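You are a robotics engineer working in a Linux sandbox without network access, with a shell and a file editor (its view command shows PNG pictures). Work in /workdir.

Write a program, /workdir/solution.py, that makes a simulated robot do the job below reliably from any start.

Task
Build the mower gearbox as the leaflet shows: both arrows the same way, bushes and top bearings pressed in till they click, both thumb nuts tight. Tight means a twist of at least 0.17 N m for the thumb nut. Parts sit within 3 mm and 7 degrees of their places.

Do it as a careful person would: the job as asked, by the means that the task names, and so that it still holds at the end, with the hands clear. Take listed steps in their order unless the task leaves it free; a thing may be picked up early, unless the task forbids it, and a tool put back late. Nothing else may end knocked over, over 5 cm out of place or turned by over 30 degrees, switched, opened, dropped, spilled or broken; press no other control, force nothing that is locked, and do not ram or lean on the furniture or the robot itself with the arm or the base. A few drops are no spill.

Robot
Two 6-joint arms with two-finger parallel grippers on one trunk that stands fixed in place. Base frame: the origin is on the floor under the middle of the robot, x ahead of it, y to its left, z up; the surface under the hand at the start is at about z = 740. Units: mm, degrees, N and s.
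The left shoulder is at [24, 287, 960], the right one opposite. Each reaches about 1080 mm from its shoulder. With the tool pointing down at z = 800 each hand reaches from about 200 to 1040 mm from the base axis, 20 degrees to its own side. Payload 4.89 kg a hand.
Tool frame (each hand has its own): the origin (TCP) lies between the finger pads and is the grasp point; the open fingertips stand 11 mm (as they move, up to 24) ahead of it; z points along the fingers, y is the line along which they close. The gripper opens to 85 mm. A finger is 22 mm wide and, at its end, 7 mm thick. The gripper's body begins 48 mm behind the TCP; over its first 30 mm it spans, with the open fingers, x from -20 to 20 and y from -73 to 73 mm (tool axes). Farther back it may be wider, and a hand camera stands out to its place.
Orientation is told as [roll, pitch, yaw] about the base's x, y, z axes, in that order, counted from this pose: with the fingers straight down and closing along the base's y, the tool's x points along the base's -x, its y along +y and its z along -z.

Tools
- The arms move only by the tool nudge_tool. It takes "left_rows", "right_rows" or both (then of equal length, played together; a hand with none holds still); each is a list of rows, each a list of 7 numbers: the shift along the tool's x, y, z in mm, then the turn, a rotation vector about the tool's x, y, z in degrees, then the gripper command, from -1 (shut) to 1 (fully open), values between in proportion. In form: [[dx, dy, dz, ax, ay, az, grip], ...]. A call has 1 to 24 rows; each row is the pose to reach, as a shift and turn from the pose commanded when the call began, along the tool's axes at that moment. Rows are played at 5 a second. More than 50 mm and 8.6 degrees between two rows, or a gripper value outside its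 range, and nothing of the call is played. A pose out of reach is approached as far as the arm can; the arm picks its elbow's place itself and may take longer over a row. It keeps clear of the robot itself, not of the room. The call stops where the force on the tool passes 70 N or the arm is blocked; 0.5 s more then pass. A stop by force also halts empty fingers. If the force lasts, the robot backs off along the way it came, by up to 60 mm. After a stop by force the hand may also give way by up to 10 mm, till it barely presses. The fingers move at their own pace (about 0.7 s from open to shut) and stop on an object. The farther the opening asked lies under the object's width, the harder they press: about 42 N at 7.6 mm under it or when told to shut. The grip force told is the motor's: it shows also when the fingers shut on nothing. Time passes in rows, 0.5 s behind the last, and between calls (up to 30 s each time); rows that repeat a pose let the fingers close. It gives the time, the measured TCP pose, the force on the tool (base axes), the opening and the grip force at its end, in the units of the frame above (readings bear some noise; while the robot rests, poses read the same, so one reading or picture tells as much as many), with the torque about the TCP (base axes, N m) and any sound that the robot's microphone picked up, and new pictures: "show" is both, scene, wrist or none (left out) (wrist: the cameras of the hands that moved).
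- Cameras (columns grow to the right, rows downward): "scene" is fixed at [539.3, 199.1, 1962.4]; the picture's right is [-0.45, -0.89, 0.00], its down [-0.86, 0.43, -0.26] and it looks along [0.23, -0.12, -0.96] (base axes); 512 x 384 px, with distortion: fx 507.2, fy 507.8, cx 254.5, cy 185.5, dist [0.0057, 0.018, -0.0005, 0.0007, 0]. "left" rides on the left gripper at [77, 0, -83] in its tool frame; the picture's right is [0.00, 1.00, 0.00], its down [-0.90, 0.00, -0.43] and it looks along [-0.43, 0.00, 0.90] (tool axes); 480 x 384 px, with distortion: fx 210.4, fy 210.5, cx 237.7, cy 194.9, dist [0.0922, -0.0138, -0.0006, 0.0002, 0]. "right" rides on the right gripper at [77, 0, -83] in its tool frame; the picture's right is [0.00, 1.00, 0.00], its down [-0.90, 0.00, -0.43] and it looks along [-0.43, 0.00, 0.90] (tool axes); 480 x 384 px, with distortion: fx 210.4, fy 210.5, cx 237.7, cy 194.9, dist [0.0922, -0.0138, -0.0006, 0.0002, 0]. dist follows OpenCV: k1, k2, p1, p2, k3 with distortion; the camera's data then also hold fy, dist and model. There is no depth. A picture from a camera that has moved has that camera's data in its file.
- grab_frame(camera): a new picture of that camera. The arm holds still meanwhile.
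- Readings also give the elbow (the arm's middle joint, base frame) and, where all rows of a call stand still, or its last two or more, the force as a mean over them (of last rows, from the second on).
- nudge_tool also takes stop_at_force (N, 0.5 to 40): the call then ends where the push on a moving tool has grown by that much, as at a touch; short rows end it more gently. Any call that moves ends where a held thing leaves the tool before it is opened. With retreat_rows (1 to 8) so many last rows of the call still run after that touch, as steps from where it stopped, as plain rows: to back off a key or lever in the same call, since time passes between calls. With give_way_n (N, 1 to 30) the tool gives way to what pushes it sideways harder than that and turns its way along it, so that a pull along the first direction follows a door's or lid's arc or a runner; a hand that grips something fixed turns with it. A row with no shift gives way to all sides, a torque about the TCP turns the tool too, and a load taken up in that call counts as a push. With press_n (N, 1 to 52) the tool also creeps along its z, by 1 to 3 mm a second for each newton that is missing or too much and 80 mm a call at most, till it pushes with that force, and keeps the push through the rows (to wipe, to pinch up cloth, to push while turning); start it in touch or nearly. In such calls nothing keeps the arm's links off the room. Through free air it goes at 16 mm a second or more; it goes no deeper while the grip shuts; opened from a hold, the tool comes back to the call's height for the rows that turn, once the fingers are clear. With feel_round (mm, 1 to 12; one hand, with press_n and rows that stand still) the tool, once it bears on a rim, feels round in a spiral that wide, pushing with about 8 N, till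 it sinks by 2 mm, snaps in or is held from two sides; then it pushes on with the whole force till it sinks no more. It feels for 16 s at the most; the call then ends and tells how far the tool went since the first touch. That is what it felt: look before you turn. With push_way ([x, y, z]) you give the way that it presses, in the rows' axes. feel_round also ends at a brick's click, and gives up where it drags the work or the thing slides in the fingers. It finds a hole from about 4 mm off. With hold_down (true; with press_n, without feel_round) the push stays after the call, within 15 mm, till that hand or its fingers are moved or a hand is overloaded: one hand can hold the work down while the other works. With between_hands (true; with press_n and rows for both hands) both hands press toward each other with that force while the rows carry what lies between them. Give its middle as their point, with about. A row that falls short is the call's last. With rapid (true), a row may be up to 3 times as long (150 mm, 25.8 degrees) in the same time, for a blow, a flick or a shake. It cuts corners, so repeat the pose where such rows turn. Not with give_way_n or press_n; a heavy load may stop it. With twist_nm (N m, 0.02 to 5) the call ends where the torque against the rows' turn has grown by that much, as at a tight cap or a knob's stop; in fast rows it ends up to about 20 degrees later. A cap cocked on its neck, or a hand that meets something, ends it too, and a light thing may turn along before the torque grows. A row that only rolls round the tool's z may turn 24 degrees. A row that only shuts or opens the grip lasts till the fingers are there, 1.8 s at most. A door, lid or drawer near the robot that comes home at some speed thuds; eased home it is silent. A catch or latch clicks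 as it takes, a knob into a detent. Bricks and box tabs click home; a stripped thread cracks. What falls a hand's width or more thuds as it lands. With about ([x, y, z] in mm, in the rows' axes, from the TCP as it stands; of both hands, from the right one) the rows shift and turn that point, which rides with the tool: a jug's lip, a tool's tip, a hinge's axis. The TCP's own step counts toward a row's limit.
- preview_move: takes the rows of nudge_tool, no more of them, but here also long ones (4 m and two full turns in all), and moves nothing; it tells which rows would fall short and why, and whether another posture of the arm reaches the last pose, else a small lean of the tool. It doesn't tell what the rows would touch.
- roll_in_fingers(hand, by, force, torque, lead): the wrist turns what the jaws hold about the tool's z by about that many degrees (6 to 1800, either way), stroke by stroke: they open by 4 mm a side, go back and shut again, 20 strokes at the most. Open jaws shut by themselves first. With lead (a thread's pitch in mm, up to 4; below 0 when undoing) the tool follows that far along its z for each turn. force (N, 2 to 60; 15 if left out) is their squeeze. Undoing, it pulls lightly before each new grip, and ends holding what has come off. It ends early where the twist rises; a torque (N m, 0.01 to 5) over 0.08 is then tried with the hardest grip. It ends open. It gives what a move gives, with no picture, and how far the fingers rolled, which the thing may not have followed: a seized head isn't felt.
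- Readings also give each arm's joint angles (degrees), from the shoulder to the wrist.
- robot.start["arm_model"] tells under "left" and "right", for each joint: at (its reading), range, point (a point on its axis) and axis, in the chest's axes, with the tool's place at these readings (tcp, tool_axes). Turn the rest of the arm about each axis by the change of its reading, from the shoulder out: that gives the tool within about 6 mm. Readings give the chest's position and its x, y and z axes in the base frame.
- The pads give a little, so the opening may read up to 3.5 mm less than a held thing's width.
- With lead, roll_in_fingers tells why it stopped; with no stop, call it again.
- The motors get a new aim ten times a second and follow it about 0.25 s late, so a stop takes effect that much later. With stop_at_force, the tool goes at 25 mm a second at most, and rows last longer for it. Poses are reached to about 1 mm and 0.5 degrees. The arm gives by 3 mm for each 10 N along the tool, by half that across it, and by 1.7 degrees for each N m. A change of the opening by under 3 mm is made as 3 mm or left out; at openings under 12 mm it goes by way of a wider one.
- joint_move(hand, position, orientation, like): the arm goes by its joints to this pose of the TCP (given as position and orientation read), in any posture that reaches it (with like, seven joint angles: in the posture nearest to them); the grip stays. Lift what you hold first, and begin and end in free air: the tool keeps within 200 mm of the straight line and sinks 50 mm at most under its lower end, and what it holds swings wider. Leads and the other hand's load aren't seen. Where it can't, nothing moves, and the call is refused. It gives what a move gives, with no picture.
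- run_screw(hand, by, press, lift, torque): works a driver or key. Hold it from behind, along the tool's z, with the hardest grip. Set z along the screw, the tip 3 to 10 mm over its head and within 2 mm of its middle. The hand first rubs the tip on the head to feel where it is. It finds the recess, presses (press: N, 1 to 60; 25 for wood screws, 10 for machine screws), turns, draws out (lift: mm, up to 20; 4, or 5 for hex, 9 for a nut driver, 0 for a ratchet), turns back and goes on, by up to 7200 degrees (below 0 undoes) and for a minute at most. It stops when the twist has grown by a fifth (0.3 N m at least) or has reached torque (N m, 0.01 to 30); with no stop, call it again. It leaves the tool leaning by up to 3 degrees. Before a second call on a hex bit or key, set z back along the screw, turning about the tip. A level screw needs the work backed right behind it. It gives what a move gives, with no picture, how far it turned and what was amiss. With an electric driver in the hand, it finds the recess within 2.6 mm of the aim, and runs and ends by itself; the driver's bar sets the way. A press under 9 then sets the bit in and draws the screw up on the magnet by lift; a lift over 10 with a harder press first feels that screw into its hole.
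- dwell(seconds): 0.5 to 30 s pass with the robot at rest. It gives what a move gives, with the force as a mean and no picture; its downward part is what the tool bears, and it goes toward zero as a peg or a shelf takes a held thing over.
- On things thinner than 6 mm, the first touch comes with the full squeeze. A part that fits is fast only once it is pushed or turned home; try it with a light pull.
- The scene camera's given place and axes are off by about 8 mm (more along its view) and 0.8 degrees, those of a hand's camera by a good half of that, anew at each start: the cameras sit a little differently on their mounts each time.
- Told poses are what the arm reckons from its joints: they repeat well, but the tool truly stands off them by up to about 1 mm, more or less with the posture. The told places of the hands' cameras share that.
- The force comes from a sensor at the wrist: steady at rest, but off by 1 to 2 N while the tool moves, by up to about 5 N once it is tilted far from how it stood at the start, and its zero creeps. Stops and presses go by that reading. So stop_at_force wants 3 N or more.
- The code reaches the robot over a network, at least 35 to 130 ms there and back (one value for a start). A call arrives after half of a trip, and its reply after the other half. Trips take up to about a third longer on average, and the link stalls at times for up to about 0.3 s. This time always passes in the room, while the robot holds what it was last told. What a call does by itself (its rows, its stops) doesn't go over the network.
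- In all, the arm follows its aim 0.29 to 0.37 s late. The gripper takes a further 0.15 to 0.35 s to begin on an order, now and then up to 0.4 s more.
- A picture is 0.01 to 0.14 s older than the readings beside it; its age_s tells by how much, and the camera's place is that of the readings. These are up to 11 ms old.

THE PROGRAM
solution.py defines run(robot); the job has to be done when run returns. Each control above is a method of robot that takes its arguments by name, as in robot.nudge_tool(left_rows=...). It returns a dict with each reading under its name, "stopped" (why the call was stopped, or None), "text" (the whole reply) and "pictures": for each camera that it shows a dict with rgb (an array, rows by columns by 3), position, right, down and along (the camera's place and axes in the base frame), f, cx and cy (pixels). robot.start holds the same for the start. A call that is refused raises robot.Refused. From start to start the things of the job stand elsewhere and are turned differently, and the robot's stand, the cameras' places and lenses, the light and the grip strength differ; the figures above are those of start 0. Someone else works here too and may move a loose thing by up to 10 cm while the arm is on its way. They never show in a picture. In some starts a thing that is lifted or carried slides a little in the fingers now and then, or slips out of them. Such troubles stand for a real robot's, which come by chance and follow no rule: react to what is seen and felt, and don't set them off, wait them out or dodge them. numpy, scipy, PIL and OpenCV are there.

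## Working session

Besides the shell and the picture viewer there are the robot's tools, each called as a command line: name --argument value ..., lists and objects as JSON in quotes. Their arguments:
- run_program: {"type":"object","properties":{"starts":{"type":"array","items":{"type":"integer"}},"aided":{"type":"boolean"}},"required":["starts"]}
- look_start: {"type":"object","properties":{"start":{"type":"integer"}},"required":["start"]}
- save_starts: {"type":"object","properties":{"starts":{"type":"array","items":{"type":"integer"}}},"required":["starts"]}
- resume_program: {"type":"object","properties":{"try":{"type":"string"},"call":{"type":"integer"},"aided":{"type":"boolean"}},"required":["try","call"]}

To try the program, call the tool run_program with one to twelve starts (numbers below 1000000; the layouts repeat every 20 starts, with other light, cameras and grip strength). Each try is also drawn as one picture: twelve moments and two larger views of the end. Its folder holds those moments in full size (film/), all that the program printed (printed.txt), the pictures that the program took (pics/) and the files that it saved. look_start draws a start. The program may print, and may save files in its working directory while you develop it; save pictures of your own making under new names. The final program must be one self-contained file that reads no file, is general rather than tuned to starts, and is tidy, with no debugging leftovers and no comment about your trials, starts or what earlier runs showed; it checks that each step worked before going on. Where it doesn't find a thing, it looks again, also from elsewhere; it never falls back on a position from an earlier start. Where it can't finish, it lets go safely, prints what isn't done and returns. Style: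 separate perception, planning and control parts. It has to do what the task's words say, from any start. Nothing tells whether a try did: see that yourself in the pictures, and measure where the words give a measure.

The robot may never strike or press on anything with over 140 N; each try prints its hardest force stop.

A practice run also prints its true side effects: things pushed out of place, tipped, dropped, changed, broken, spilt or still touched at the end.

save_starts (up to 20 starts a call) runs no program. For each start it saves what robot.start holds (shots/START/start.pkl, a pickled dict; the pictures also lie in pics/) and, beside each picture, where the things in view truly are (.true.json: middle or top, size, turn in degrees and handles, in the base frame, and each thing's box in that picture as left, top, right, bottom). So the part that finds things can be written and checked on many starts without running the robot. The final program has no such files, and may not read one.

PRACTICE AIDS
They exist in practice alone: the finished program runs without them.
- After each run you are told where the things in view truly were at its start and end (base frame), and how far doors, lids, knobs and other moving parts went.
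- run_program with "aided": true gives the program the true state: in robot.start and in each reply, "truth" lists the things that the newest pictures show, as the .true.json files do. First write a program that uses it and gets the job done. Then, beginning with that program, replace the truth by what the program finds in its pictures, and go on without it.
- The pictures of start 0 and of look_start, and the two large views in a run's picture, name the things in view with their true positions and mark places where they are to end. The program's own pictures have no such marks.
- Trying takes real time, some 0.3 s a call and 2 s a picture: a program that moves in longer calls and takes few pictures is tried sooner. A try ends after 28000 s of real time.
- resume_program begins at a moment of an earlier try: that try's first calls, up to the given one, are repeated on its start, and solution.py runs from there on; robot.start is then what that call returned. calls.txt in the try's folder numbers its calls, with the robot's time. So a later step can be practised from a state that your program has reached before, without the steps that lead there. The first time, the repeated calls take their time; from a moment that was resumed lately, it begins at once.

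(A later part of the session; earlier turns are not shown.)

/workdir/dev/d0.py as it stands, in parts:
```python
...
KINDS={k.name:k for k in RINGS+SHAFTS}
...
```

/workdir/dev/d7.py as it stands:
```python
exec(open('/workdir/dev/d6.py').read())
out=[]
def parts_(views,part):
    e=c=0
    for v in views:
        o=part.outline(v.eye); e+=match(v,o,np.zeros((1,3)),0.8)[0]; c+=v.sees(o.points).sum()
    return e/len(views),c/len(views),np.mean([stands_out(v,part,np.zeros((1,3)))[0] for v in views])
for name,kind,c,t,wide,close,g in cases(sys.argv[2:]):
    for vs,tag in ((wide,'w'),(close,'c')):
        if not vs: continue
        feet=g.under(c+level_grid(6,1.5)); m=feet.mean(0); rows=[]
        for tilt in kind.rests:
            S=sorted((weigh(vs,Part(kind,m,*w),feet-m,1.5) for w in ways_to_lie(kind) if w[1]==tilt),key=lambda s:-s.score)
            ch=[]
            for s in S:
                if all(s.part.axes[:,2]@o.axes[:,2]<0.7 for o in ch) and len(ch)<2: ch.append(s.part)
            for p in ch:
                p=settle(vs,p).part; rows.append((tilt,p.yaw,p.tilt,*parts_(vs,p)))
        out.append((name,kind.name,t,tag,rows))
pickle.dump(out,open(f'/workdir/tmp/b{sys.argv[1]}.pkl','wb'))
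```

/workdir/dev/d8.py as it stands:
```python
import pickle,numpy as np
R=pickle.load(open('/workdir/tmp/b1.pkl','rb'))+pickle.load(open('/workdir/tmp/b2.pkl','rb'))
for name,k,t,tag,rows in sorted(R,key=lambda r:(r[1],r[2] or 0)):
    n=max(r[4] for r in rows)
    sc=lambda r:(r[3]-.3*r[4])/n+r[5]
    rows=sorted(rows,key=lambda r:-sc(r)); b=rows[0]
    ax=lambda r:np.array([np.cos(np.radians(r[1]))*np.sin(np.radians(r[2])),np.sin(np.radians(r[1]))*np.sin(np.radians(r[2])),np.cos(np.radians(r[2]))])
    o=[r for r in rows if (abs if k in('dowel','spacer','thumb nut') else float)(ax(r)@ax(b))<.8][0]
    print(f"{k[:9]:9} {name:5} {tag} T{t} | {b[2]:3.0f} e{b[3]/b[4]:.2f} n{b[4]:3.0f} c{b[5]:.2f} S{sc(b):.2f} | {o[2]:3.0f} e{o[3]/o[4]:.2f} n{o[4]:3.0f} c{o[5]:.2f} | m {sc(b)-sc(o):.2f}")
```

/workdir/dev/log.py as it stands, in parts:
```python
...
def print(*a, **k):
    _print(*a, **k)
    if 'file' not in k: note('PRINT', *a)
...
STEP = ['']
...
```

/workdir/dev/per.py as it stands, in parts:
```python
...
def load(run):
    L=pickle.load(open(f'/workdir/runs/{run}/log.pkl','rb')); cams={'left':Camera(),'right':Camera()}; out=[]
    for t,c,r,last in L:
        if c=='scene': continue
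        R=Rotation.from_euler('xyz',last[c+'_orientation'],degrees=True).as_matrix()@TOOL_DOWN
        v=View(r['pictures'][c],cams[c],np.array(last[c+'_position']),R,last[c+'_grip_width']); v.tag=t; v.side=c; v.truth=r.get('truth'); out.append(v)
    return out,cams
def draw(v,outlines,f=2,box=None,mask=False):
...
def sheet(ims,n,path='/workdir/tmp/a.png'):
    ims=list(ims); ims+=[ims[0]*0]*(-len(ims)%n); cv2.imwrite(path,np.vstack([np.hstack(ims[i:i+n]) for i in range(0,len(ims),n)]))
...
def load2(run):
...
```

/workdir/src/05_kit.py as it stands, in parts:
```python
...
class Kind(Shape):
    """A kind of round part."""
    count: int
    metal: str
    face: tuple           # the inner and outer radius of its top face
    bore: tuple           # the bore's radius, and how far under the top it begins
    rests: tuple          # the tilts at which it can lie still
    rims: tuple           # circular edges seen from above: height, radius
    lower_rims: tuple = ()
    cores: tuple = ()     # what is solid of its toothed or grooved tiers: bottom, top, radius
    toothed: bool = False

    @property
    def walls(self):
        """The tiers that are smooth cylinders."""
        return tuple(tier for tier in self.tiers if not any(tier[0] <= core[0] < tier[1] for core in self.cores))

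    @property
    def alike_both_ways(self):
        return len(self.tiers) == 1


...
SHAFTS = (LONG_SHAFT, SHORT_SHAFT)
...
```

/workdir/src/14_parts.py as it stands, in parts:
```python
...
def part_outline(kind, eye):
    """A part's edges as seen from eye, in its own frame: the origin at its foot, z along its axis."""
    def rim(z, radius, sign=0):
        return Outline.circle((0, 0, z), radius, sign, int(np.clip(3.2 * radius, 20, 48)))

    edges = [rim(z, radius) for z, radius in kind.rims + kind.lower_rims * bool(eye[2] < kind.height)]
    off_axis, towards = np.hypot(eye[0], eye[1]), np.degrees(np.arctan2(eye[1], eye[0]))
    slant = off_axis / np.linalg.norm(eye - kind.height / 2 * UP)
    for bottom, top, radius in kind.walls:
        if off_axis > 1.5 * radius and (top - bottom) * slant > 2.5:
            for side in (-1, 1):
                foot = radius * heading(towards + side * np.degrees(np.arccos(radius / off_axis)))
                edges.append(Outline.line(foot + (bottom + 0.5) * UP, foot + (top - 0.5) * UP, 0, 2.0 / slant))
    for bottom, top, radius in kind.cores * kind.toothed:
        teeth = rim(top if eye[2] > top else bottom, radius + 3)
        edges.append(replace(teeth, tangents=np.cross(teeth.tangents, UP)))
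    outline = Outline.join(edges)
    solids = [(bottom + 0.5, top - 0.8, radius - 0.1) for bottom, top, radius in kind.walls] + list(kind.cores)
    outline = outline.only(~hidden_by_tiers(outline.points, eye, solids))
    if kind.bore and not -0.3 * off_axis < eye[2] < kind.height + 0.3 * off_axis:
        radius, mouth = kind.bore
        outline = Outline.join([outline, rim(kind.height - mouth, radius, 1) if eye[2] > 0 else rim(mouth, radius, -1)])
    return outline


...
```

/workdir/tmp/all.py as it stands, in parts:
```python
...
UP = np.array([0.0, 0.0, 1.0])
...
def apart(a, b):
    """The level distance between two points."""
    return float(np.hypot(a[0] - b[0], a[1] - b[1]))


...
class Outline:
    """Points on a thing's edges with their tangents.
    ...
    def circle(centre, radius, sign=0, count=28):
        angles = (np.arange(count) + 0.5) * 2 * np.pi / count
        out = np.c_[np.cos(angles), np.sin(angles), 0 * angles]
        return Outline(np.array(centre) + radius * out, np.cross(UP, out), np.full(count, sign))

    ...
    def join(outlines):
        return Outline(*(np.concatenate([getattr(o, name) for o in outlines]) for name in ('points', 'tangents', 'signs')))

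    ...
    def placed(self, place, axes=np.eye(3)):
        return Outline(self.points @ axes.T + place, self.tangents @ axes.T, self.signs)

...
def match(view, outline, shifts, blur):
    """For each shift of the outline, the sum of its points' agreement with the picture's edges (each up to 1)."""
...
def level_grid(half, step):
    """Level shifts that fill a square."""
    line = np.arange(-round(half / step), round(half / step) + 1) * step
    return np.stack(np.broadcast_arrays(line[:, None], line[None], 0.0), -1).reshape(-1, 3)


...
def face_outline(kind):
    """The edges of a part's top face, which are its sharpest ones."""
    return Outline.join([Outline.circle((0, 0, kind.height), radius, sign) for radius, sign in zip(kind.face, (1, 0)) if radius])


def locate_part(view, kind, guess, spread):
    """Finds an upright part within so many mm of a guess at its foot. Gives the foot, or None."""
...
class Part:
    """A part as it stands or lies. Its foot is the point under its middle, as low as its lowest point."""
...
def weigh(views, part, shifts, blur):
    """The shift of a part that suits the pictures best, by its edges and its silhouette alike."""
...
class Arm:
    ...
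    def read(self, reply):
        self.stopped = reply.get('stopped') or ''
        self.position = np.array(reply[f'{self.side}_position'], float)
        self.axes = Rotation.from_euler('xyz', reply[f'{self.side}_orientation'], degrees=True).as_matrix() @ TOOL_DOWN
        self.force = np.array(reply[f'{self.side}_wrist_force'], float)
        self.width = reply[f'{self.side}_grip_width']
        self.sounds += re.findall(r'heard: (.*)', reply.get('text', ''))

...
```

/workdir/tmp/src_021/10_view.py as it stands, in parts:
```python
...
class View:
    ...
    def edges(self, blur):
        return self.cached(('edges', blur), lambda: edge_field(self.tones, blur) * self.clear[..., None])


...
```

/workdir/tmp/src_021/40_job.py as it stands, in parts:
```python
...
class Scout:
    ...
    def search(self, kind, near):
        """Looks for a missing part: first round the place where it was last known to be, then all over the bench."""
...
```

```bash
cd /workdir; for r in runs/021_* runs/023_*; do echo "## $r"; grep -h PRINT $r/notes.txt | head -8 | cut -c1-170; done; ls runs/023_start1
```

```text
## runs/021_start0
## runs/021_start1
## runs/021_start2
[277 534] PRINT putting in a spacer: the base is not where it was
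[403 821] PRINT putting in a thumb nut: a part has slipped out of the fingers
[529 1408] PRINT The gearbox is built.
[530 1412] PRINT clock 1411.5 cpu 145
## runs/021_start3
## runs/021_start4
[135 224] PRINT putting in a bush: a part has slipped out of the fingers
[251 454] PRINT putting in a bush: the fingers did not find what they were to take
[258 467] PRINT putting in a bush: the fingers did not find what they were to take
[265 480] PRINT putting in a bush: the fingers did not find what they were to take
[272 494] PRINT putting in a bush: the fingers did not find what they were to take
[279 507] PRINT putting in a bush: the fingers did not find what they were to take
[286 520] PRINT putting in a bush: the fingers did not find what they were to take
[293 533] PRINT putting in a bush: the fingers did not find what they were to take
## runs/021_start5
[209 385] PRINT putting in a bush: a part has slipped out of the fingers
[217 400] PRINT putting in a bush: the bush is not where it was
[227 419] PRINT putting in a bush: the bush is not where it was
[237 438] PRINT putting in a bush: the bush is not where it was
[245 454] PRINT putting in a bush: the bush is not where it was
[255 471] PRINT putting in a bush: the bush is not where it was
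[265 490] PRINT putting in a bush: the bush is not where it was
[273 506] PRINT putting in a bush: the bush is not where it was
## runs/021_start6
[167 305] PRINT putting in a bush: the fingers met something on their way down
[233 452] PRINT putting in a long shaft: the long shaft is not where it was
[341 645] PRINT Stopped at putting in a long shaft, because the long shaft cannot be found. Not done: putting in a long shaft; putting in a short shaft; putting in a shor
[342 660] PRINT clock 660.2 cpu 139
## runs/021_start7
## runs/023_start0
[295 570] PRINT spacer: there is no way to put the spacer in
[352 684] PRINT double gear: the double gear has slipped out of the fingers
[489 974] PRINT Stopped at the double gear: the double gear cannot be found. Not done: double gear, small gear, check of the bushes, cover, thumb nut, thumb nut, top bear
[490 1007] PRINT clock 1007.1 cpu 149
## runs/023_start1
[269 525] PRINT short shaft: the short shaft is not where it was
[413 876] PRINT Stopped at the short shaft: the short shaft cannot be found. Not done: short shaft, spacer, large gear, double gear, small gear, check of the bushes, cove
[414 882] PRINT clock 881.8 cpu 197
## runs/023_start3
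[94 150] PRINT base: the pulley is not where it was
[218 360] PRINT Stopped at the base: the pulley cannot be found. Not done: base, bush, bush, bush, dowel, dowel, long shaft, short shaft, short shaft, spacer, large gear,
[219 376] PRINT clock 375.5 cpu 72
## runs/023_start4
[147 263] PRINT bush: the fingers did not find the bush
[467 1218] PRINT top bearing: the top bearing has slipped out of the fingers
[517 1318] PRINT The gearbox is built.
[518 1323] PRINT clock 1322.7 cpu 58
## runs/023_start5
[186 342] PRINT dowel: the dowel has slipped out of the fingers
[435 772] PRINT Stopped at the dowel: the dowel cannot be found. Not done: dowel, dowel, long shaft, short shaft, short shaft, spacer, large gear, double gear, small gear
[436 780] PRINT clock 780.2 cpu 65
## runs/023_start6
[147 258] PRINT bush: the bush is not where it was
[567 1335] PRINT The gearbox is built.
[568 1339] PRINT clock 1339.1 cpu 67
calls.txt
film
film.png
log.pkl
notes.txt
pics
printed.txt
solution.py
states.pkl
```

```bash
cd /workdir; python3 - <<'E'
import re
s=open('src/05_kit.py').read()
s=s.replace("    toothed: bool = False\n","").replace(", True)\n",")\n")
open('src/05_kit.py','w').write(s)
s=open('src/14_parts.py').read()
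s=s.replace("""    for bottom, top, radius in kind.cores * kind.toothed:
        teeth = rim(top if eye[2] > top else bottom, radius + 3)
        edges.append(replace(teeth, tangents=np.cross(teeth.tangents, UP)))
""","")
open('src/14_parts.py','w').write(s)
E
diff src/05_kit.py tmp/src_023/05_kit.py; diff src/14_parts.py tmp/src_023/14_parts.py; python3 dev/d8.py | grep -i -E "gear|double|pulley"; cp tmp/b1.pkl tmp/b1_old.pkl; cp tmp/b2.pkl tmp/b2_old.pkl; (python3 dev/d7.py 3 gear pulley; python3 - <<'E'
import re
s=open('/workdir/dev/d8.py').read().replace("+pickle.load(open('/workdir/tmp/b2.pkl','rb'))","").replace('b1.pkl','b3.pkl')
print('without teeth'); exec(s)
E
)
```

```text
double ge 1/13  w T0 |   0 e0.45 n153 c0.55 S0.66 |  43 e0.27 n154 c0.56 | m 0.12
double ge 3/10  w T0 |   0 e0.43 n156 c0.59 S0.68 | 180 e0.22 n216 c0.59 | m 0.17
double ge 8/9   w T0 |   0 e0.45 n153 c0.58 S0.69 | 180 e0.28 n215 c0.55 | m 0.16
double ge 9/17  w T0 |   0 e0.36 n155 c0.69 S0.73 | 180 e0.22 n210 c0.67 | m 0.14
double ge 15/2  w T0 |  42 e0.16 n107 c0.47 S0.36 | 148 e0.16 n148 c0.45 | m 0.06
pulley    1/9   w T0 |   0 e0.74 n143 c0.89 S1.33 | 180 e0.89 n 61 c0.86 | m 0.22
pulley    3/9   w T0 |   0 e0.80 n140 c0.85 S1.35 | 180 e0.89 n 60 c0.81 | m 0.29
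pulley    8/4   w T0 |   0 e0.84 n142 c0.90 S1.44 | 180 e0.94 n 61 c0.87 | m 0.30
pulley    9/13  w T0 |   0 e0.80 n142 c0.91 S1.41 | 180 e0.93 n 60 c0.87 | m 0.27
pulley    11/16 w T0 |   0 e0.79 n142 c0.85 S1.34 | 180 e0.95 n 60 c0.82 | m 0.24
pulley    15/5  w T0 |   0 e0.75 n142 c0.85 S1.30 | 180 e0.93 n 61 c0.82 | m 0.21
without teeth
double ge 1/13  w T0 |   0 e0.63 n105 c0.54 S0.82 | 180 e0.55 n123 c0.53 | m 0.05
double ge 3/10  w T0 |   0 e0.59 n108 c0.58 S0.83 | 180 e0.49 n124 c0.56 | m 0.08
double ge 8/9   w T0 |   0 e0.62 n105 c0.56 S0.83 | 180 e0.54 n123 c0.54 | m 0.05
double ge 9/17  w T0 |   0 e0.54 n107 c0.69 S0.89 | 180 e0.46 n118 c0.67 | m 0.07
double ge 15/2  w T0 | 150 e0.53 n 84 c0.43 S0.67 |  43 e0.40 n 71 c0.48 | m 0.11
large gea 1/0   w T0 |   0 e0.64 n108 c0.76 S1.10 | 180 e0.60 n 88 c0.70 | m 0.16
large gea 3/1   w T0 |   0 e0.73 n106 c0.70 S1.13 | 180 e0.57 n 86 c0.70 | m 0.21
large gea 8/6   w T0 |   0 e0.72 n107 c0.65 S1.07 | 180 e0.48 n 87 c0.62 | m 0.31
large gea 9/7   w T0 |   0 e0.70 n107 c0.66 S1.06 | 180 e0.57 n 87 c0.66 | m 0.18
large gea 15/9  w T0 |   0 e0.69 n107 c0.66 S1.05 | 180 e0.56 n 88 c0.63 | m 0.21
pulley    1/9   w T0 |   0 e0.74 n143 c0.89 S1.33 | 180 e0.89 n 61 c0.86 | m 0.22
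pulley    3/9   w T0 |   0 e0.80 n140 c0.85 S1.35 | 180 e0.89 n 60 c0.81 | m 0.29
pulley    8/4   w T0 |   0 e0.84 n142 c0.90 S1.44 | 180 e0.94 n 61 c0.87 | m 0.30
pulley    9/13  w T0 |   0 e0.80 n142 c0.91 S1.41 | 180 e0.93 n 60 c0.87 | m 0.27
pulley    11/16 w T0 |   0 e0.79 n142 c0.85 S1.34 | 180 e0.95 n 60 c0.82 | m 0.24
pulley    15/5  w T0 |   0 e0.75 n142 c0.85 S1.30 | 180 e0.93 n 61 c0.82 | m 0.21
small gea 1/6   w T0 |   0 e0.74 n 57 c0.68 S1.01 | 180 e0.60 n 75 c0.68 | m 0.03
small gea 3/7   w T0 |   0 e0.81 n 58 c0.68 S1.04 | 180 e0.60 n 75 c0.68 | m 0.09
small gea 8/16  w T0 |   0 e0.85 n 57 c0.64 S1.03 | 180 e0.66 n 74 c0.64 | m 0.05
small gea 9/10  w T0 |   0 e0.81 n 58 c0.58 S0.94 | 180 e0.63 n 76 c0.57 | m 0.06
small gea 11/15 w T0 |   0 e0.85 n 58 c0.67 S1.08 | 180 e0.64 n 75 c0.67 | m 0.07
small gea 15/0  w T0 |   0 e0.81 n 57 c0.74 S1.09 | 180 e0.64 n 75 c0.74 | m 0.03
```

```bash
cd /workdir; grep -h "locate.*shaft" runs/023_*/notes.txt | cut -c1-140; python3 - <<'E'
exec(open('dev/per.py').read())
for run,name in (('023_start6','bush'),('023_start3','pulley'),('023_start4','bush')):
    vs,c=load2(run); seen={}
    for v in vs:
        for t in v.truth or []:
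            if name in t['name'] and t['centre'][2]<760:
                k=(t['name'],tuple(np.round(t['centre'][:2])))
                if k not in seen: seen[k]=1; print(run,v.call,{a:b for a,b in t.items() if a in('name','centre','yaw','turn','tilt')})
vs,c=load2('023_start1')
v=[v for v in vs if v.call in(268,269)][-1]; print(v.call,[ (t['name'],t['centre']) for t in v.truth])
cv2.imwrite('tmp/a.png',draw(v,[],2))
E
```

```text
[250 478]   locate long shaft [872.48 211.71 746.  ] moved [-0.29 -1.19  0.  ]
[264 506]   locate short shaft [911.49 142.71 746.  ] moved [-0.33 -0.36  0.  ]
[278 535]   locate short shaft [893.51 177.08 746.  ] moved [ 1.21 -0.91  0.  ]
[237 433]   locate long shaft [1011.97  205.96  746.  ] moved [-0.7  -1.35  0.  ]
[253 479]   locate short shaft [1027.04  169.48  746.  ] moved [-0.53 -0.7   0.  ]
[269 525]   locate short shaft None moved False
[238 437]   locate long shaft [895.02 230.1  746.  ] moved [0.14 0.03 0.  ]
[252 464]   locate short shaft [909.75 152.88 746.  ] moved [0.73 1.55 0.  ]
[268 501]   locate short shaft [901.77 189.85 746.  ] moved [-0.18 -0.85  0.  ]
[304 551]   locate long shaft [954.21 202.65 746.  ] moved [-1.03  0.28  0.  ]
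[317 576]   locate short shaft [917.19 130.94 746.  ] moved [-0.46 -0.81  0.  ]
[331 601]   locate short shaft [935.81 166.08 746.  ] moved [-0.64 -0.98  0.  ]
023_start6 3 {'name': 'bronze bush', 'centre': [733.0, 223.0, 749.0], 'yaw': -163.0, 'tilt': 0}
023_start6 3 {'name': 'bronze bush', 'centre': [983.0, -112.0, 749.0], 'yaw': 142.0, 'tilt': 0}
023_start6 3 {'name': 'bronze bush', 'centre': [621.0, 86.0, 749.0], 'yaw': 105.0, 'tilt': 0}
023_start6 147 {'name': 'bronze bush', 'centre': [739.0, 21.0, 757.0], 'yaw': -76.0, 'tilt': 0}
023_start6 237 {'name': 'bronze bush', 'centre': [748.0, -21.0, 757.0], 'yaw': -177.0, 'tilt': 0}
023_start6 260 {'name': 'bronze bush', 'centre': [757.0, -63.0, 757.0], 'yaw': 8.0, 'tilt': 0}
023_start6 456 {'name': 'bronze bush', 'centre': [747.0, -21.0, 757.0], 'yaw': -177.0, 'tilt': 0}
023_start6 456 {'name': 'bronze bush', 'centre': [756.0, -63.0, 757.0], 'yaw': 8.0, 'tilt': 0}
023_start3 3 {'name': 'belt pulley', 'centre': [715.0, -130.0, 751.0], 'yaw': 5.0, 'tilt': 0}
023_start3 94 {'name': 'belt pulley', 'centre': [669.0, -156.0, 751.0], 'yaw': 5.0, 'tilt': 0}
023_start4 3 {'name': 'bronze bush', 'centre': [991.0, 310.0, 749.0], 'yaw': 129.0, 'tilt': 0}
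023_start4 3 {'name': 'bronze bush', 'centre': [741.0, 446.0, 749.0], 'yaw': 53.0, 'tilt': 0}
023_start4 3 {'name': 'bronze bush', 'centre': [665.0, 75.0, 749.0], 'yaw': -54.0, 'tilt': 0}
023_start4 142 {'name': 'bronze bush', 'centre': [764.0, 61.0, 757.0], 'yaw': -50.0, 'tilt': 0}
023_start4 150 {'name': 'bronze bush', 'centre': [703.0, 375.0, 749.0], 'yaw': 55.0, 'tilt': 0}
023_start4 187 {'name': 'bronze bush', 'centre': [740.0, 25.0, 757.0], 'yaw': -4.0, 'tilt': 0}
023_start4 210 {'name': 'bronze bush', 'centre': [715.0, -11.0, 757.0], 'yaw': 53.0, 'tilt': 0}
023_start4 281 {'name': 'bronze bush', 'centre': [716.0, -11.0, 757.0], 'yaw': 53.0, 'tilt': 0}
023_start4 411 {'name': 'bronze bush', 'centre': [739.0, 25.0, 757.0], 'yaw': -2.0, 'tilt': 0}
023_start4 411 {'name': 'bronze bush', 'centre': [763.0, 61.0, 757.0], 'yaw': -50.0, 'tilt': 0}
023_start4 506 {'name': 'bronze bush', 'centre': [715.0, -10.0, 757.0], 'yaw': 53.0, 'tilt': 0}
269 [('gearbox base', [777.0, -2.0, 783.0]), ('long shaft', [775.0, 47.0, 794.0]), ('short shaft', [776.0, 3.0, 784.0]), ('short shaft', [1042.0, 134.0, 783.0]), ('gear spacer', [911.0, 318.0, 746.0]), ('large gear', [688.0, 194.0, 752.0]), ('double gear', [778.0, 267.0, 756.0]), ('small gear', [816.0, 193.0, 750.0]), ('gearbox cover', [812.0, -407.0, 768.0]), ('hollow dowel', [781.0, -94.0, 758.0]), ('hollow dowel', [774.0, 90.0, 758.0]), ('belt pulley', [852.0, -239.0, 751.0]), ('bronze bush', [775.0, 47.0, 757.0]), ('bronze bush', [778.0, -39.0, 757.0]), ('bronze bush', [777.0, 4.0, 758.0]), ('top bearing', [693.0, -127.0, 748.0])]
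```

View /workdir/tmp/a.png

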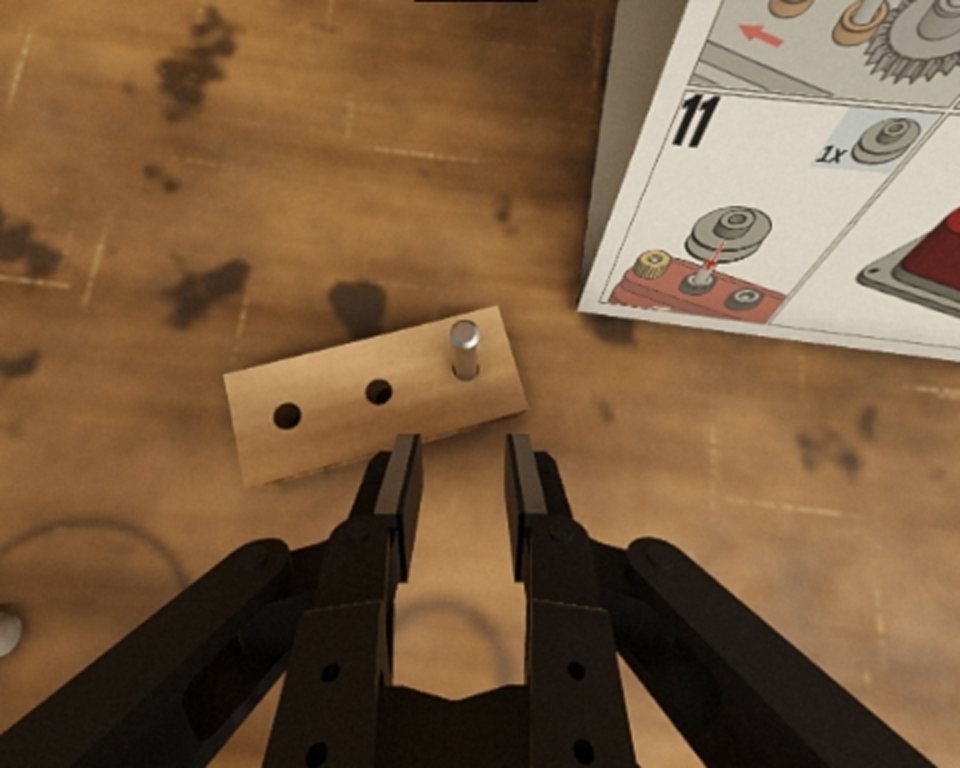

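```bash
cd /workdir; cat > dev/e1.py <<'E'
exec(open('/workdir/dev/d0.py').read())
cv2.setNumThreads(1)
rows=[]
for run in sorted(glob.glob('/workdir/runs/023_*'))+['/workdir/runs/021_start2','/workdir/runs/021_start6']:
    run=run.split('/')[-1]
    try: vs,c=load2(run)
    except Exception as e: print(run,e); continue
    by={v.call:v for v in vs}
    for l in open(f'/workdir/runs/{run}/notes.txt'):
        m=re.match(r'\[(\d+) \d+\]\s+locate ([a-z ]+?) (\[.*?\]|None)',l)
        if not m or int(m[1]) not in by or m[2] not in KINDS: continue
        v=by[int(m[1])]; kind=KINDS[m[2]]
        ts=[t for t in v.truth or [] if kind.name in t['name']]
        if not ts: continue
        r=None if m[3]=='None' else np.array(m[3][1:-1].split(),float)
        t=min(ts,key=lambda t:apart(t['centre'],r if r is not None else v.tool_place))
        foot=np.r_[t['centre'][:2],746 if kind in SHAFTS else 740]
        s=weigh([v],Part(kind,foot+[2,-2,0]),level_grid(8,.5),.8)
        wrong=max(weigh([v],Part(kind,foot+d),level_grid(8,.5),.8).score for d in ([50,0,0],[-50,0,0],[0,50,0],[0,-50,0]))
        print(run[2:],kind.name,'face',r is not None and (r-foot)[:2],'whole',(s.part.foot-foot)[:2],f'a{s.agreement:.2f} s{s.score:.2f} wrong {wrong:.2f}')
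E
python3 dev/e1.py | sort -k2,3 | cut -c1-130
```

```text
1_start2 bush face [-0.37  0.9 ] whole [-0.5  1. ] a0.82 s1.49 wrong 0.29
1_start2 bush face [-0.76  0.73] whole [-1.  1.] a0.82 s1.53 wrong 0.35
1_start2 bush face [0.44 1.17] whole [0.5 1.5] a0.79 s1.51 wrong 0.68
1_start6 bush face [ 0.13 -0.63] whole [ 0.  -0.5] a0.89 s0.97 wrong 0.80
1_start6 bush face [ 1.26 -1.52] whole [ 1.  -1.5] a0.83 s1.39 wrong 0.38
1_start6 bush face [-0.02 -1.11] whole [ 0. -1.] a0.90 s1.58 wrong 0.57
1_start6 bush face [-0.1  -0.85] whole [ 0. -1.] a0.90 s1.60 wrong 0.58
3_start0 bush face [ 0.05 -0.83] whole [ 0. -1.] a0.85 s1.52 wrong 0.26
3_start0 bush face [-0.16 -0.33] whole [ 0.  -0.5] a0.91 s1.68 wrong 0.30
3_start0 bush face [-0.33 -0.36] whole [0.5 0. ] a0.81 s1.59 wrong 0.67
3_start0 bush face [0.2  0.56] whole [1.  0.5] a0.88 s1.67 wrong 0.75
3_start1 bush face [ 0.26 -1.24] whole [ 0.5 -1.5] a0.85 s1.55 wrong 0.57
3_start1 bush face [ 0.33 -0.73] whole [ 0.5 -0.5] a0.85 s1.56 wrong 0.22
3_start1 bush face [ 0.45 -0.52] whole [ 0.5 -0.5] a0.89 s1.49 wrong 0.27
3_start4 bush face [ 0.22 -0.16] whole [ 0.5 -0.5] a0.88 s1.60 wrong 0.33
3_start4 bush face [-0.07 -0.32] whole [ 0.  -0.5] a0.90 s1.49 wrong 2.29
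3_start4 bush face [-0.61  0.93] whole [0. 1.] a0.83 s1.46 wrong 1.42
3_start4 bush face [-0.93 -0.24] whole [-1.   0.5] a0.77 s1.42 wrong 1.01
3_start5 bush face [0.47 0.53] whole [0.5 0.5] a0.90 s1.81 wrong 0.67
3_start5 bush face [0.81 0.38] whole [1. 0.] a0.89 s1.50 wrong 0.62
3_start5 bush face [0.94 0.08] whole [1.5 0. ] a0.82 s1.71 wrong 0.26
3_start6 bush face False whole [ 1.  -1.5] a0.84 s1.38 wrong 0.33
3_start6 bush face [ 0.64 -1.46] whole [ 1.  -1.5] a0.85 s1.43 wrong 0.21
3_start6 bush face [-0.07 -0.75] whole [ 0. -1.] a0.89 s1.56 wrong 0.78
3_start6 bush face [-0.39 -0.89] whole [ 0. -1.] a0.86 s1.17 wrong 0.87
1_start2 double gear face [-0.31  0.74] whole [-0.5  0.5] a0.72 s1.31 wrong 0.19
1_start2 double gear face [-1.02  1.12] whole [-1.5  2. ] a0.63 s1.22 wrong 0.34
3_start0 double gear face [-0.19 -1.01] whole [ 0.  -1.5] a0.73 s0.89 wrong 0.24
3_start4 double gear face [0.47 1.11] whole [0.  0.5] a0.54 s1.14 wrong 0.22
3_start6 double gear face [ 0.21 -1.47] whole [ 0.  -1.5] a0.68 s1.21 wrong 0.98
1_start2 dowel face [ 0.46 -0.52] whole [ 0.  -0.5] a0.87 s1.68 wrong 0.13
1_start2 dowel face [-0.26  0.06] whole [-0.5  0. ] a0.93 s1.83 wrong 0.42
1_start2 dowel face [-0.96  1.04] whole [-1.  1.] a0.91 s1.71 wrong 0.41
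1_start6 dowel face [ 0.05 -0.33] whole [ 0.  -0.5] a0.91 s1.79 wrong 0.61
1_start6 dowel face [ 0.41 -0.84] whole [ 0. -1.] a0.86 s1.65 wrong 0.24
1_start6 dowel face [-0.35 -0.46] whole [-0.5 -0.5] a0.88 s1.79 wrong 0.91
3_start0 dowel face [ 0.39 -1.28] whole [ 0.5 -1. ] a0.94 s1.67 wrong 0.89
3_start0 dowel face [ 0.46 -0.93] whole [ 0.5 -1. ] a0.89 s1.80 wrong 0.74
3_start1 dowel face [-0.36 -0.34] whole [-0.5 -0.5] a0.93 s1.77 wrong 0.49
3_start1 dowel face [0.   1.04] whole [0. 1.] a0.82 s1.74 wrong 3.34
3_start1 dowel face [0.17 0.51] whole [0.  0.5] a0.92 s1.77 wrong 0.44
3_start4 dowel face [-0.35 -0.31] whole [-0.5  0. ] a0.90 s1.72 wrong 0.50
3_start4 dowel face [-0.75 -0.19] whole [-1.  0.] a0.87 s1.34 wrong 0.32
3_start5 dowel face [ 0.4 -0.1] whole [0. 0.] a0.90 s1.79 wrong 0.23
3_start6 dowel face [ 0.24 -0.59] whole [ 0.  -0.5] a0.90 s1.72 wrong 0.48
3_start6 dowel face [ 0.5  -0.54] whole [ 0.5 -0.5] a0.88 s1.69 wrong 0.12
3_start6 dowel face [-0.23 -0.74] whole [-0.5 -1. ] a0.90 s1.77 wrong 0.69
1_start2 large gear face [-0.68  0.21] whole [-1.  0.] a0.70 s1.11 wrong 0.22
3_start0 large gear face [ 0.43 -1.55] whole [ 0.  -1.5] a0.72 s1.38 wrong 0.13
3_start4 large gear face [-0.16  0.07] whole [0. 0.] a0.76 s1.34 wrong 0.23
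3_start4 large gear face [-0.19  0.59] whole [-0.5  1. ] a0.75 s1.31 wrong 0.35
3_start6 large gear face [ 0.45 -1.19] whole [ 0. -1.] a0.71 s1.33 wrong 0.52
1_start2 long shaft face [-0.7   0.78] whole [-1.  0.] a0.73 s1.52 wrong 0.87
1_start6 long shaft face [-0.48 -2.45] whole [-1. -2.] a0.70 s1.56 wrong 0.26
3_start0 long shaft face [-0.52 -2.29] whole [-0.5 -2. ] a0.71 s1.62 wrong 0.35
3_start1 long shaft face [-0.03 -2.04] whole [-0.5 -2. ] a0.61 s1.50 wrong 0.45
3_start4 long shaft face [0.02 1.1 ] whole [-0.5  1. ] a0.79 s1.58 wrong 0.98
3_start6 long shaft face [-0.79 -1.35] whole [-0.5 -1.5] a0.67 s1.54 wrong 0.33
1_start2 pulley face [ 1.15 -0.15] whole [1. 0.] a0.79 s1.59 wrong 0.13
1_start6 pulley face [-0.41  0.1 ] whole [-0.5  0. ] a0.83 s1.71 wrong 0.34
3_start3 pulley face False whole [0.5 0.5] a0.79 s1.64 wrong 0.22
3_start4 pulley face [-0.05  0.92] whole [0. 1.] a0.83 s1.71 wrong 0.22
3_start6 pulley face [-0.12  0.05] whole [-0.5  0. ] a0.81 s1.70 wrong 0.24
3_start6 pulley face [-0.47  0.39] whole [-0.5  0.5] a0.83 s1.68 wrong 0.38
1_start2 short shaft face [-0.33  1.11] whole [-0.5  0.5] a0.76 s1.58 wrong 0.50
1_start2 short shaft face [-0.56  0.57] whole [-1.  0.] a0.68 s1.52 wrong 0.87
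3_start0 short shaft face [ 0.51 -1.92] whole [ 0.5 -1.5] a0.66 s1.51 wrong 0.30
3_start0 short shaft face [-0.51 -1.29] whole [-0.5 -1. ] a0.80 s1.65 wrong 0.27
3_start1 short shaft face False whole [ 2.5 -1. ] a0.40 s0.91 wrong 0.24
3_start1 short shaft face [ 0.04 -1.52] whole [ 0. -2.] a0.55 s1.17 wrong 0.46
3_start4 short shaft face [-0.23 -0.15] whole [0. 0.] a0.79 s1.59 wrong 1.50
3_start4 short shaft face [0.75 1.88] whole [0.5 1.5] a0.73 s1.45 wrong 1.14
3_start6 short shaft face [-0.19 -2.92] whole [ 0.5 -3. ] a0.56 s1.44 wrong 0.53
3_start6 short shaft face [-0.81 -2.06] whole [ 1. -1.] a0.67 s1.39 wrong 0.26
1_start2 small gear face [-0.21 -0.16] whole [0. 0.] a0.83 s1.46 wrong 0.32
3_start4 small gear face [-0.49  1.13] whole [-0.5  0. ] a0.62 s1.18 wrong 0.41
3_start6 small gear face [ 0.06 -0.52] whole [ 1.  -0.5] a0.68 s1.03 wrong 0.30
1_start2 spacer face [-0.34  0.26] whole [-0.5  0.5] a0.95 s1.75 wrong 0.96
1_start2 spacer face [-0.68  0.64] whole [-1.   0.5] a0.96 s1.74 wrong 1.29
3_start0 spacer face [-0.19 -0.59] whole [-0.5 -0.5] a0.96 s1.73 wrong 0.20
3_start0 spacer face [-0.99 -1.33] whole [-1.  -1.5] a0.96 s1.68 wrong 0.21
3_start4 spacer face [-0.31  0.08] whole [0. 0.] a0.95 s1.72 wrong 0.72
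3_start6 spacer face [ 0.89 -1.15] whole [ 1. -1.] a0.96 s1.74 wrong 0.28
1_start2 top bearing face [  96.48 -299.18] whole [ -6. -10.] a0.00 s0.00 wrong 0.00
1_start2 top bearing face [-81.43  25.52] whole [ -6. -10.] a0.00 s0.00 wrong 3.93
1_start2 top bearing face [0.21 0.45] whole [0.5 0.5] a0.97 s1.87 wrong 0.13
1_start2 top bearing face [0.79 0.04] whole [1. 0.] a0.95 s1.82 wrong 0.26
3_start1 top bearing face [-0.53  0.96] whole [-0.5  1. ] a0.92 s1.79 wrong 0.74
3_start4 top bearing face [ 28.49 -74.32] whole [ 3.  -9.5] a4.39 s4.39 wrong 0.40
3_start4 top bearing face [-0.12  0.17] whole [0.  0.5] a0.94 s1.78 wrong 0.28
3_start4 top bearing face [0.31 0.42] whole [0.  0.5] a0.96 s1.76 wrong 0.26
3_start4 top bearing face [0.4 0.4] whole [0.5 0.5] a0.96 s1.83 wrong 0.66
3_start6 top bearing face [  -4.41 -154.02] whole [ -6. -10.] a0.00 s0.00 wrong 0.00
3_start6 top bearing face [-118.31   35.04] whole [ -6. -10.] a0.00 s0.00 wrong 0.00
3_start6 top bearing face [0.19 0.27] whole [0.  0.5] a0.94 s1.82 wrong 0.24
```

```bash
cd /workdir; python3 - <<'E'
exec(open('dev/d0.py').read())
ims=[]
for run,calls in (('023_start1',(237,253,269)),('023_start6',(304,317,331)),('023_start4',(238,252,268)),('023_start0',(250,264,278))):
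    vs,c=load2(run)
    for v in vs:
        if v.call in calls:
            t=min([t for t in v.truth if 'shaft' in t['name']],key=lambda t:apart(t['centre'],v.tool_place)); k=KINDS[t['name']]
            foot=np.r_[t['centre'][:2],746]
            f=locate_part(v,k,foot,8); print(t['tilt'],f, np.linalg.norm(v.eye-foot-k.height*UP))
            f=foot if f is None else f
            ims.append(draw(v,[face_outline(k).placed(f)],7,(f+k.height*UP,18)))
sheet(ims,4)
E
```

```text
0 [1012.02  205.87  746.  ] 140.69174100320805
0 [1027.03  169.48  746.  ] 139.2693708459674
0 [1042.66  133.28  746.  ] 140.20121609051463
0 [954.22 202.63 746.  ] 136.4463562833317
0 [917.19 130.94 746.  ] 135.93178713735594
0 [935.81 166.1  746.  ] 134.9845898096222
0 [895.07 230.07 746.  ] 135.6557289973691
0 [909.76 152.88 746.  ] 136.37726323439216
0 [902.23 190.6  746.  ] 136.9151702789
0 [872.5  211.69 746.  ] 137.07850617513094
0 [892.21 177.46 746.  ] 141.93997187267155
0 [893.51 177.09 746.  ] 136.48575468573608
```

View /workdir/tmp/a.png

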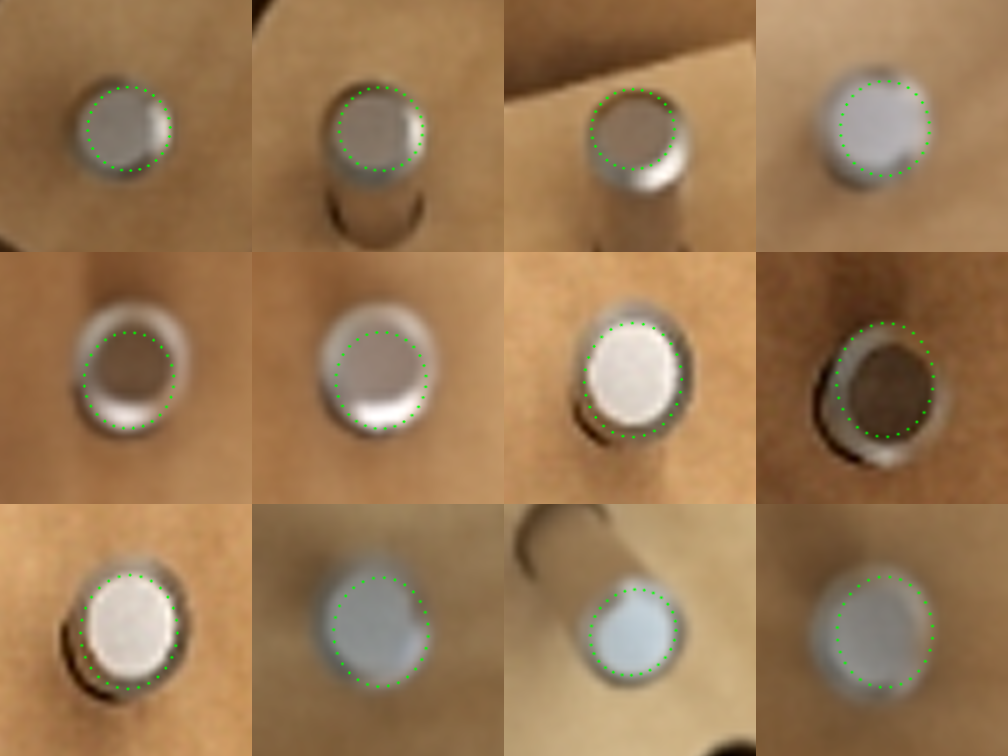

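```bash
cd /workdir; python3 - <<'E'
exec(open('dev/d0.py').read())
V=[]
for run,calls in (('023_start1',(237,253,269)),('023_start6',(304,317,331)),('023_start4',(238,252,268)),('023_start0',(250,264,278))):
    vs,c=load2(run)
    for v in vs:
        if v.call in calls:
            t=min([t for t in v.truth if 'shaft' in t['name']],key=lambda t:apart(t['centre'],v.tool_place)); k=KINDS[t['name']]
            V.append((v,np.r_[t['centre'][:2],746+k.height]))
g=level_grid(4,.2)
for a in (2.8,3.1,3.4,3.7):
    print(a,[(b,round(np.mean([match(v,Outline.join([Outline.circle((0,0,0),a),Outline.circle((0,0,-1.5),b)]).placed(p),g,.8).max()/56 for v,p in V]),2)) for b in (4.6,4.8,5,5.2,5.4)])
o=Outline.join([Outline.circle((0,0,0),3.3),Outline.circle((0,0,-1.5),5)]); ims=[]
for v,p in V:
    g=level_grid(8,.25); m=match(v,o.placed(p),g,.8)/56; d=g[m.argmax()]
    print(d,m.max().round(2), m[np.linalg.norm(g-d,axis=1)>2].max().round(2)); ims.append(draw(v,[o.placed(p+d)],7,(p,18)))
sheet(ims,4)
E
```

```text
2.8 [(4.6, np.float64(0.62)), (4.8, np.float64(0.64)), (5, np.float64(0.65)), (5.2, np.float64(0.65)), (5.4, np.float64(0.63))]
3.1 [(4.6, np.float64(0.66)), (4.8, np.float64(0.67)), (5, np.float64(0.68)), (5.2, np.float64(0.67)), (5.4, np.float64(0.66))]
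3.4 [(4.6, np.float64(0.66)), (4.8, np.float64(0.67)), (5, np.float64(0.68)), (5.2, np.float64(0.67)), (5.4, np.float64(0.66))]
3.7 [(4.6, np.float64(0.68)), (4.8, np.float64(0.67)), (5, np.float64(0.67)), (5.2, np.float64(0.66)), (5.4, np.float64(0.65))]
[ 0.5  -1.25  0.  ] 0.55 0.43
[ 0.25 -0.75  0.  ] 0.6 0.41
[ 0.25 -1.25  0.  ] 0.54 0.35
[-0.25 -1.75  0.  ] 0.67 0.37
[ 0.25 -1.    0.  ] 0.79 0.52
[ 0.75 -1.75  0.  ] 0.64 0.43
[-0.5  0.5  0. ] 0.76 0.41
[0.75 0.75 0.  ] 0.78 0.48
[-0.25  0.    0.  ] 0.77 0.53
[-0.25 -2.    0.  ] 0.61 0.33
[-1. -1.  0.] 0.75 0.47
[-0.5  -1.25  0.  ] 0.67 0.43
```

View /workdir/tmp/a.png

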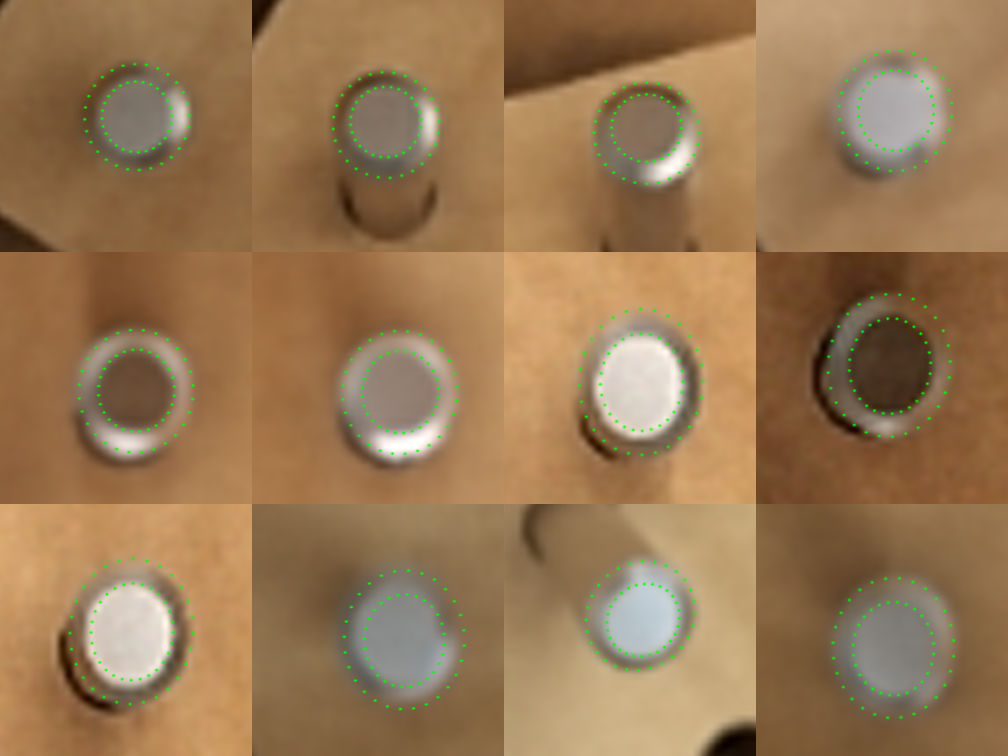

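```bash
cd /workdir; python3 - <<'E'
import re,glob,collections
D=collections.defaultdict(list)
for f in sorted(glob.glob('runs/023_*/notes.txt'))+['runs/021_start2/notes.txt']:
    step='';last=None
    for l in open(f):
        if ' STEP ' in l:
            if last: D[step].append(last)
            step=l.split('STEP ')[1].split(' cpu')[0].replace('putting in a ','');last=None
        m=re.search(r'lowered (\S+) end (\S+) yaw \S+ F \[(.*?)\]',l)
        if m and float(m[2])>0: last=(round(float(m[1])-float(m[2])-1.8,1),float(m[3].split()[2]))
    if last: D[step].append(last)
for k,v in D.items(): print(k,v)
E
grep -n -B8 -A12 "base is not where" runs/021_start2/notes.txt | cut -c1-200; sed -n '/STEP short shaft/,/STEP spacer/p' runs/023_start1/notes.txt | head -30 | cut -c1-220
```

```text
bush [(-0.2, 3.2), (-0.3, 3.2), (-0.4, 3.0), (0.1, 0.8), (-0.2, 0.0), (-0.6, 1.5), (-0.5, 0.0), (-0.3, -0.5), (-0.4, -0.3), (-0.1, 0.3), (-0.6, 2.0), (-0.1, 2.6), (-0.0, 0.3), (-0.2, 1.7), (-0.4, 2.9), (1.6, -1.0), (-0.5, 0.2), (-0.5, 2.2)]
dowel [(-0.1, 3.1), (-0.0, 0.4), (0.2, -0.3), (-0.1, -1.1), (-0.2, 2.7), (-0.2, 3.0), (-0.1, -0.1), (0.1, -0.3), (-0.8, 2.7), (-0.9, 2.4)]
long shaft [(0.3, 0.0), (-3.4, 4.7), (-0.0, 0.4), (0.1, 2.5), (-0.4, 3.0)]
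short shaft [(0.1, 0.2), (-0.0, 3.1), (-1.7, 10.7), (-0.6, 2.6), (-0.0, 3.1), (-0.1, 0.4), (-0.0, -0.7), (-0.6, 2.7), (-0.9, 2.4)]
spacer [(0.2, 0.2), (0.2, 0.4), (0.3, 4.1), (-0.4, 0.4)]
large gear [(0.5, -1.7), (0.0, -1.9), (0.1, -2.3), (-0.4, 1.6)]
double gear [(0.8, -2.2), (0.2, -2.6), (-0.3, 2.4)]
small gear [(-0.0, 3.4), (0.4, -0.8), (-0.1, 2.3)]
cover [(-0.4, -0.7), (-0.3, -2.4)]
thumb nut [(0.0, -1.7), (0.1, 1.2), (0.0, 0.4), (0.6, -1.6), (-0.4, 2.3), (-0.4, 2.5)]
top bearing [(0.7, 0.0), (0.5, 3.1), (-0.3, 1.8), (0.8, 0.2), (1.1, 0.3), (0.7, 0.1), (0.6, 0.2), (-1.7, 0.0), (0.5, 0.3)]
pulley [(1.2, -0.7), (1.1, 0.4), (0.5, 0.4)]
putting on the cover [(1.0, -2.9)]
84-[264 507]   body [783.73 -62.31 740.44] 237.97 moved [ 0.25 -0.16  0.7 ] 0.06 0.68 179
85-[266 514]   lowered 6.7 end 5.8 yaw 448 F [0.5 0.  2.4] w 10.1
86-[268 517] STEP putting in a spacer cpu 130
87-[271 522]   locate spacer [905.32 284.64 739.73] moved [ 1.27 -0.48  0.  ] 0.98 47
88-[275 531]   picked left spacer yaw 90 tilt 0 w 17.3 [-0.1 -0.3  0. ]
89-[277 534]    truth in hand gear spacer [-1.01 -0.16 -0.24] tilt 0
90-[277 534]   body [786.14 -58.34 740.2 ] 237.89 moved [2.41 3.96 0.46] -0.08 0.38 134
91-[277 534]   body [786.14 -58.34 740.2 ] 237.89 moved [2.41 3.96 0.46] -0.08 0.38 134
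92:[277 534] PRINT putting in a spacer: the base is not where it was
93-[279 541]   lowered 0.1 end -1.5 yaw 120 F [-0.7 -0.5  2.9] w 17.3
94-[281 544]   set down [741.    30.   739.73]
95-[284 551]   body [790.42 -52.   739.92] 58.03 moved [ 2.42  0.8  -0.08] -1.97 0.43 180
96-[284 551]   body [784.14 -62.11 739.78] 238.04 moved [ 2.14  1.09 -0.22] -1.96 0.64 268
97-[287 560]   locate spacer [740.66  30.26 739.73] moved [-0.34  0.26  0.  ] 1.0 48
98-[291 569]   picked left spacer yaw 115 tilt 0 w 17.7 [ 0.1 -0.6 -0.2]
99-[293 574]    truth in hand gear spacer [-0.43 -0.3   0.06] tilt 0
100-[293 574]   body [784.5  -61.81 740.16] 237.96 moved [0.35 0.3  0.42] -0.08 0.65 178
101-[297 586]   lowered 26.2 end 24.8 yaw 238 F [ 0.  -2.   0.4] w 17.7
102-[299 590] STEP putting in a large gear cpu 133
103-[302 595]   locate large gear [688.32 237.21 739.73] moved [0.08 0.83 0.  ] 0.71 73
104-[306 604]   picked left large gear yaw -124 tilt 0 w 22.4 [-0.1 -0.3 -2.1]
[250 474] STEP short shaft cpu 37
[253 479]   locate short shaft [1027.04  169.48  746.  ] moved [-0.53 -0.7   0.  ]
[256 485]   picked left short shaft yaw 143 tilt -28 lean 0 w 9.9 [-1.6 -0.4 -0.6] tips 55.6
[259 493]    truth in hand short shaft [0.46 0.33 0.3 ] tilt 0 
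[259 493]   body [777.1    2.95 740.11] 92.32 moved [-0.03 -0.03  0.11] 0.06 0.71 306
[262 498]   lowered 23.7 end 5.2 yaw 242 F [3.5 1.6 0.8] w 9.9
[263 517]    !! left nudge_tool [778.2, -0.3, 827.5] [-8.0, 1.2, 10.5] 9.6 ['pop']  []
[264 518]   lowered 5.3 end 5.2 yaw 242 F [-8.2  1.7 10.7] w 9.9
[266 522] STEP short shaft cpu 38
[269 525]   locate short shaft None moved False
[269 525] PRINT short shaft: the short shaft is not where it was
[276 535]   strays short shaft 3 last [1042.45  133.06  746.  ] [('short shaft [827.1  35.2 742.8] yaw 117 tilt 62', 0.67, 15.3), ('short shaft [1091.    27.7  744.7] yaw 87 tilt 88', 0.47, 4.8), ('short shaft [1055.8  1
[276 535]   examined 0 None truth ([776.0, 3.0, 784.0], 0)
[276 535]   examined 0 None truth ([1042.0, 134.0, 783.0], 0)
[282 578]   examined 3 None truth ([1042.0, 134.0, 783.0], 0)
[333 650]   strays short shaft 24 last [1042.45  133.06  746.  ] [('short shaft [1096.  -797.8  740. ] yaw 128 tilt 59', 0.59, 16.1), ('short shaft [1062.5  164.8  763.5] yaw 112 tilt 90', 0.46, 3.8), ('short shaft [1046
[333 650]   examined 0 None truth ([776.0, 3.0, 784.0], 0)
[339 693]   examined 3 None truth ([1042.0, 134.0, 783.0], 0)
[345 706]   examined 3 None truth ([1042.0, 134.0, 783.0], 0)
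[351 720]   strays short shaft 3 last [1042.45  133.06  746.  ] [('short shaft [826.9  32.  742.4] yaw 119 tilt 61', 0.67, 15.0), ('short shaft [1055.6  154.2  762.1] yaw 112 tilt 90', 0.48, 5.6), ('short shaft [1184.9  
[351 720]   examined 0 None truth ([776.0, 3.0, 784.0], 0)
[357 762]   examined 3 None truth ([1042.0, 134.0, 783.0], 0)
[357 762]   examined 0 None truth ([1042.0, 134.0, 783.0], 0)
[407 833]   strays short shaft 24 last [1042.45  133.06  746.  ] [('short shaft [1091.8   75.6  740. ] yaw 0 tilt 0', 0.52, 5.5), ('short shaft [1041.9  133.6  768. ] yaw -0 tilt 0', 0.43, 0.6), ('short shaft [1057.3  17
[407 833]   examined 0 None truth ([1042.0, 134.0, 783.0], 0)
[407 833]   examined 0 None truth ([1042.0, 134.0, 783.0], 0)
[413 876]   examined 3 None truth ([968.0, 197.0, 783.0], 6)
[413 876] PRINT Stopped at the short shaft: the short shaft cannot be found. Not done: short shaft, spacer, large gear, double gear, small gear, check of the bushes, cover, thumb nut, thumb nut, top bearing, top bearing,
[414 882] PRINT clock 881.8 cpu 197
```

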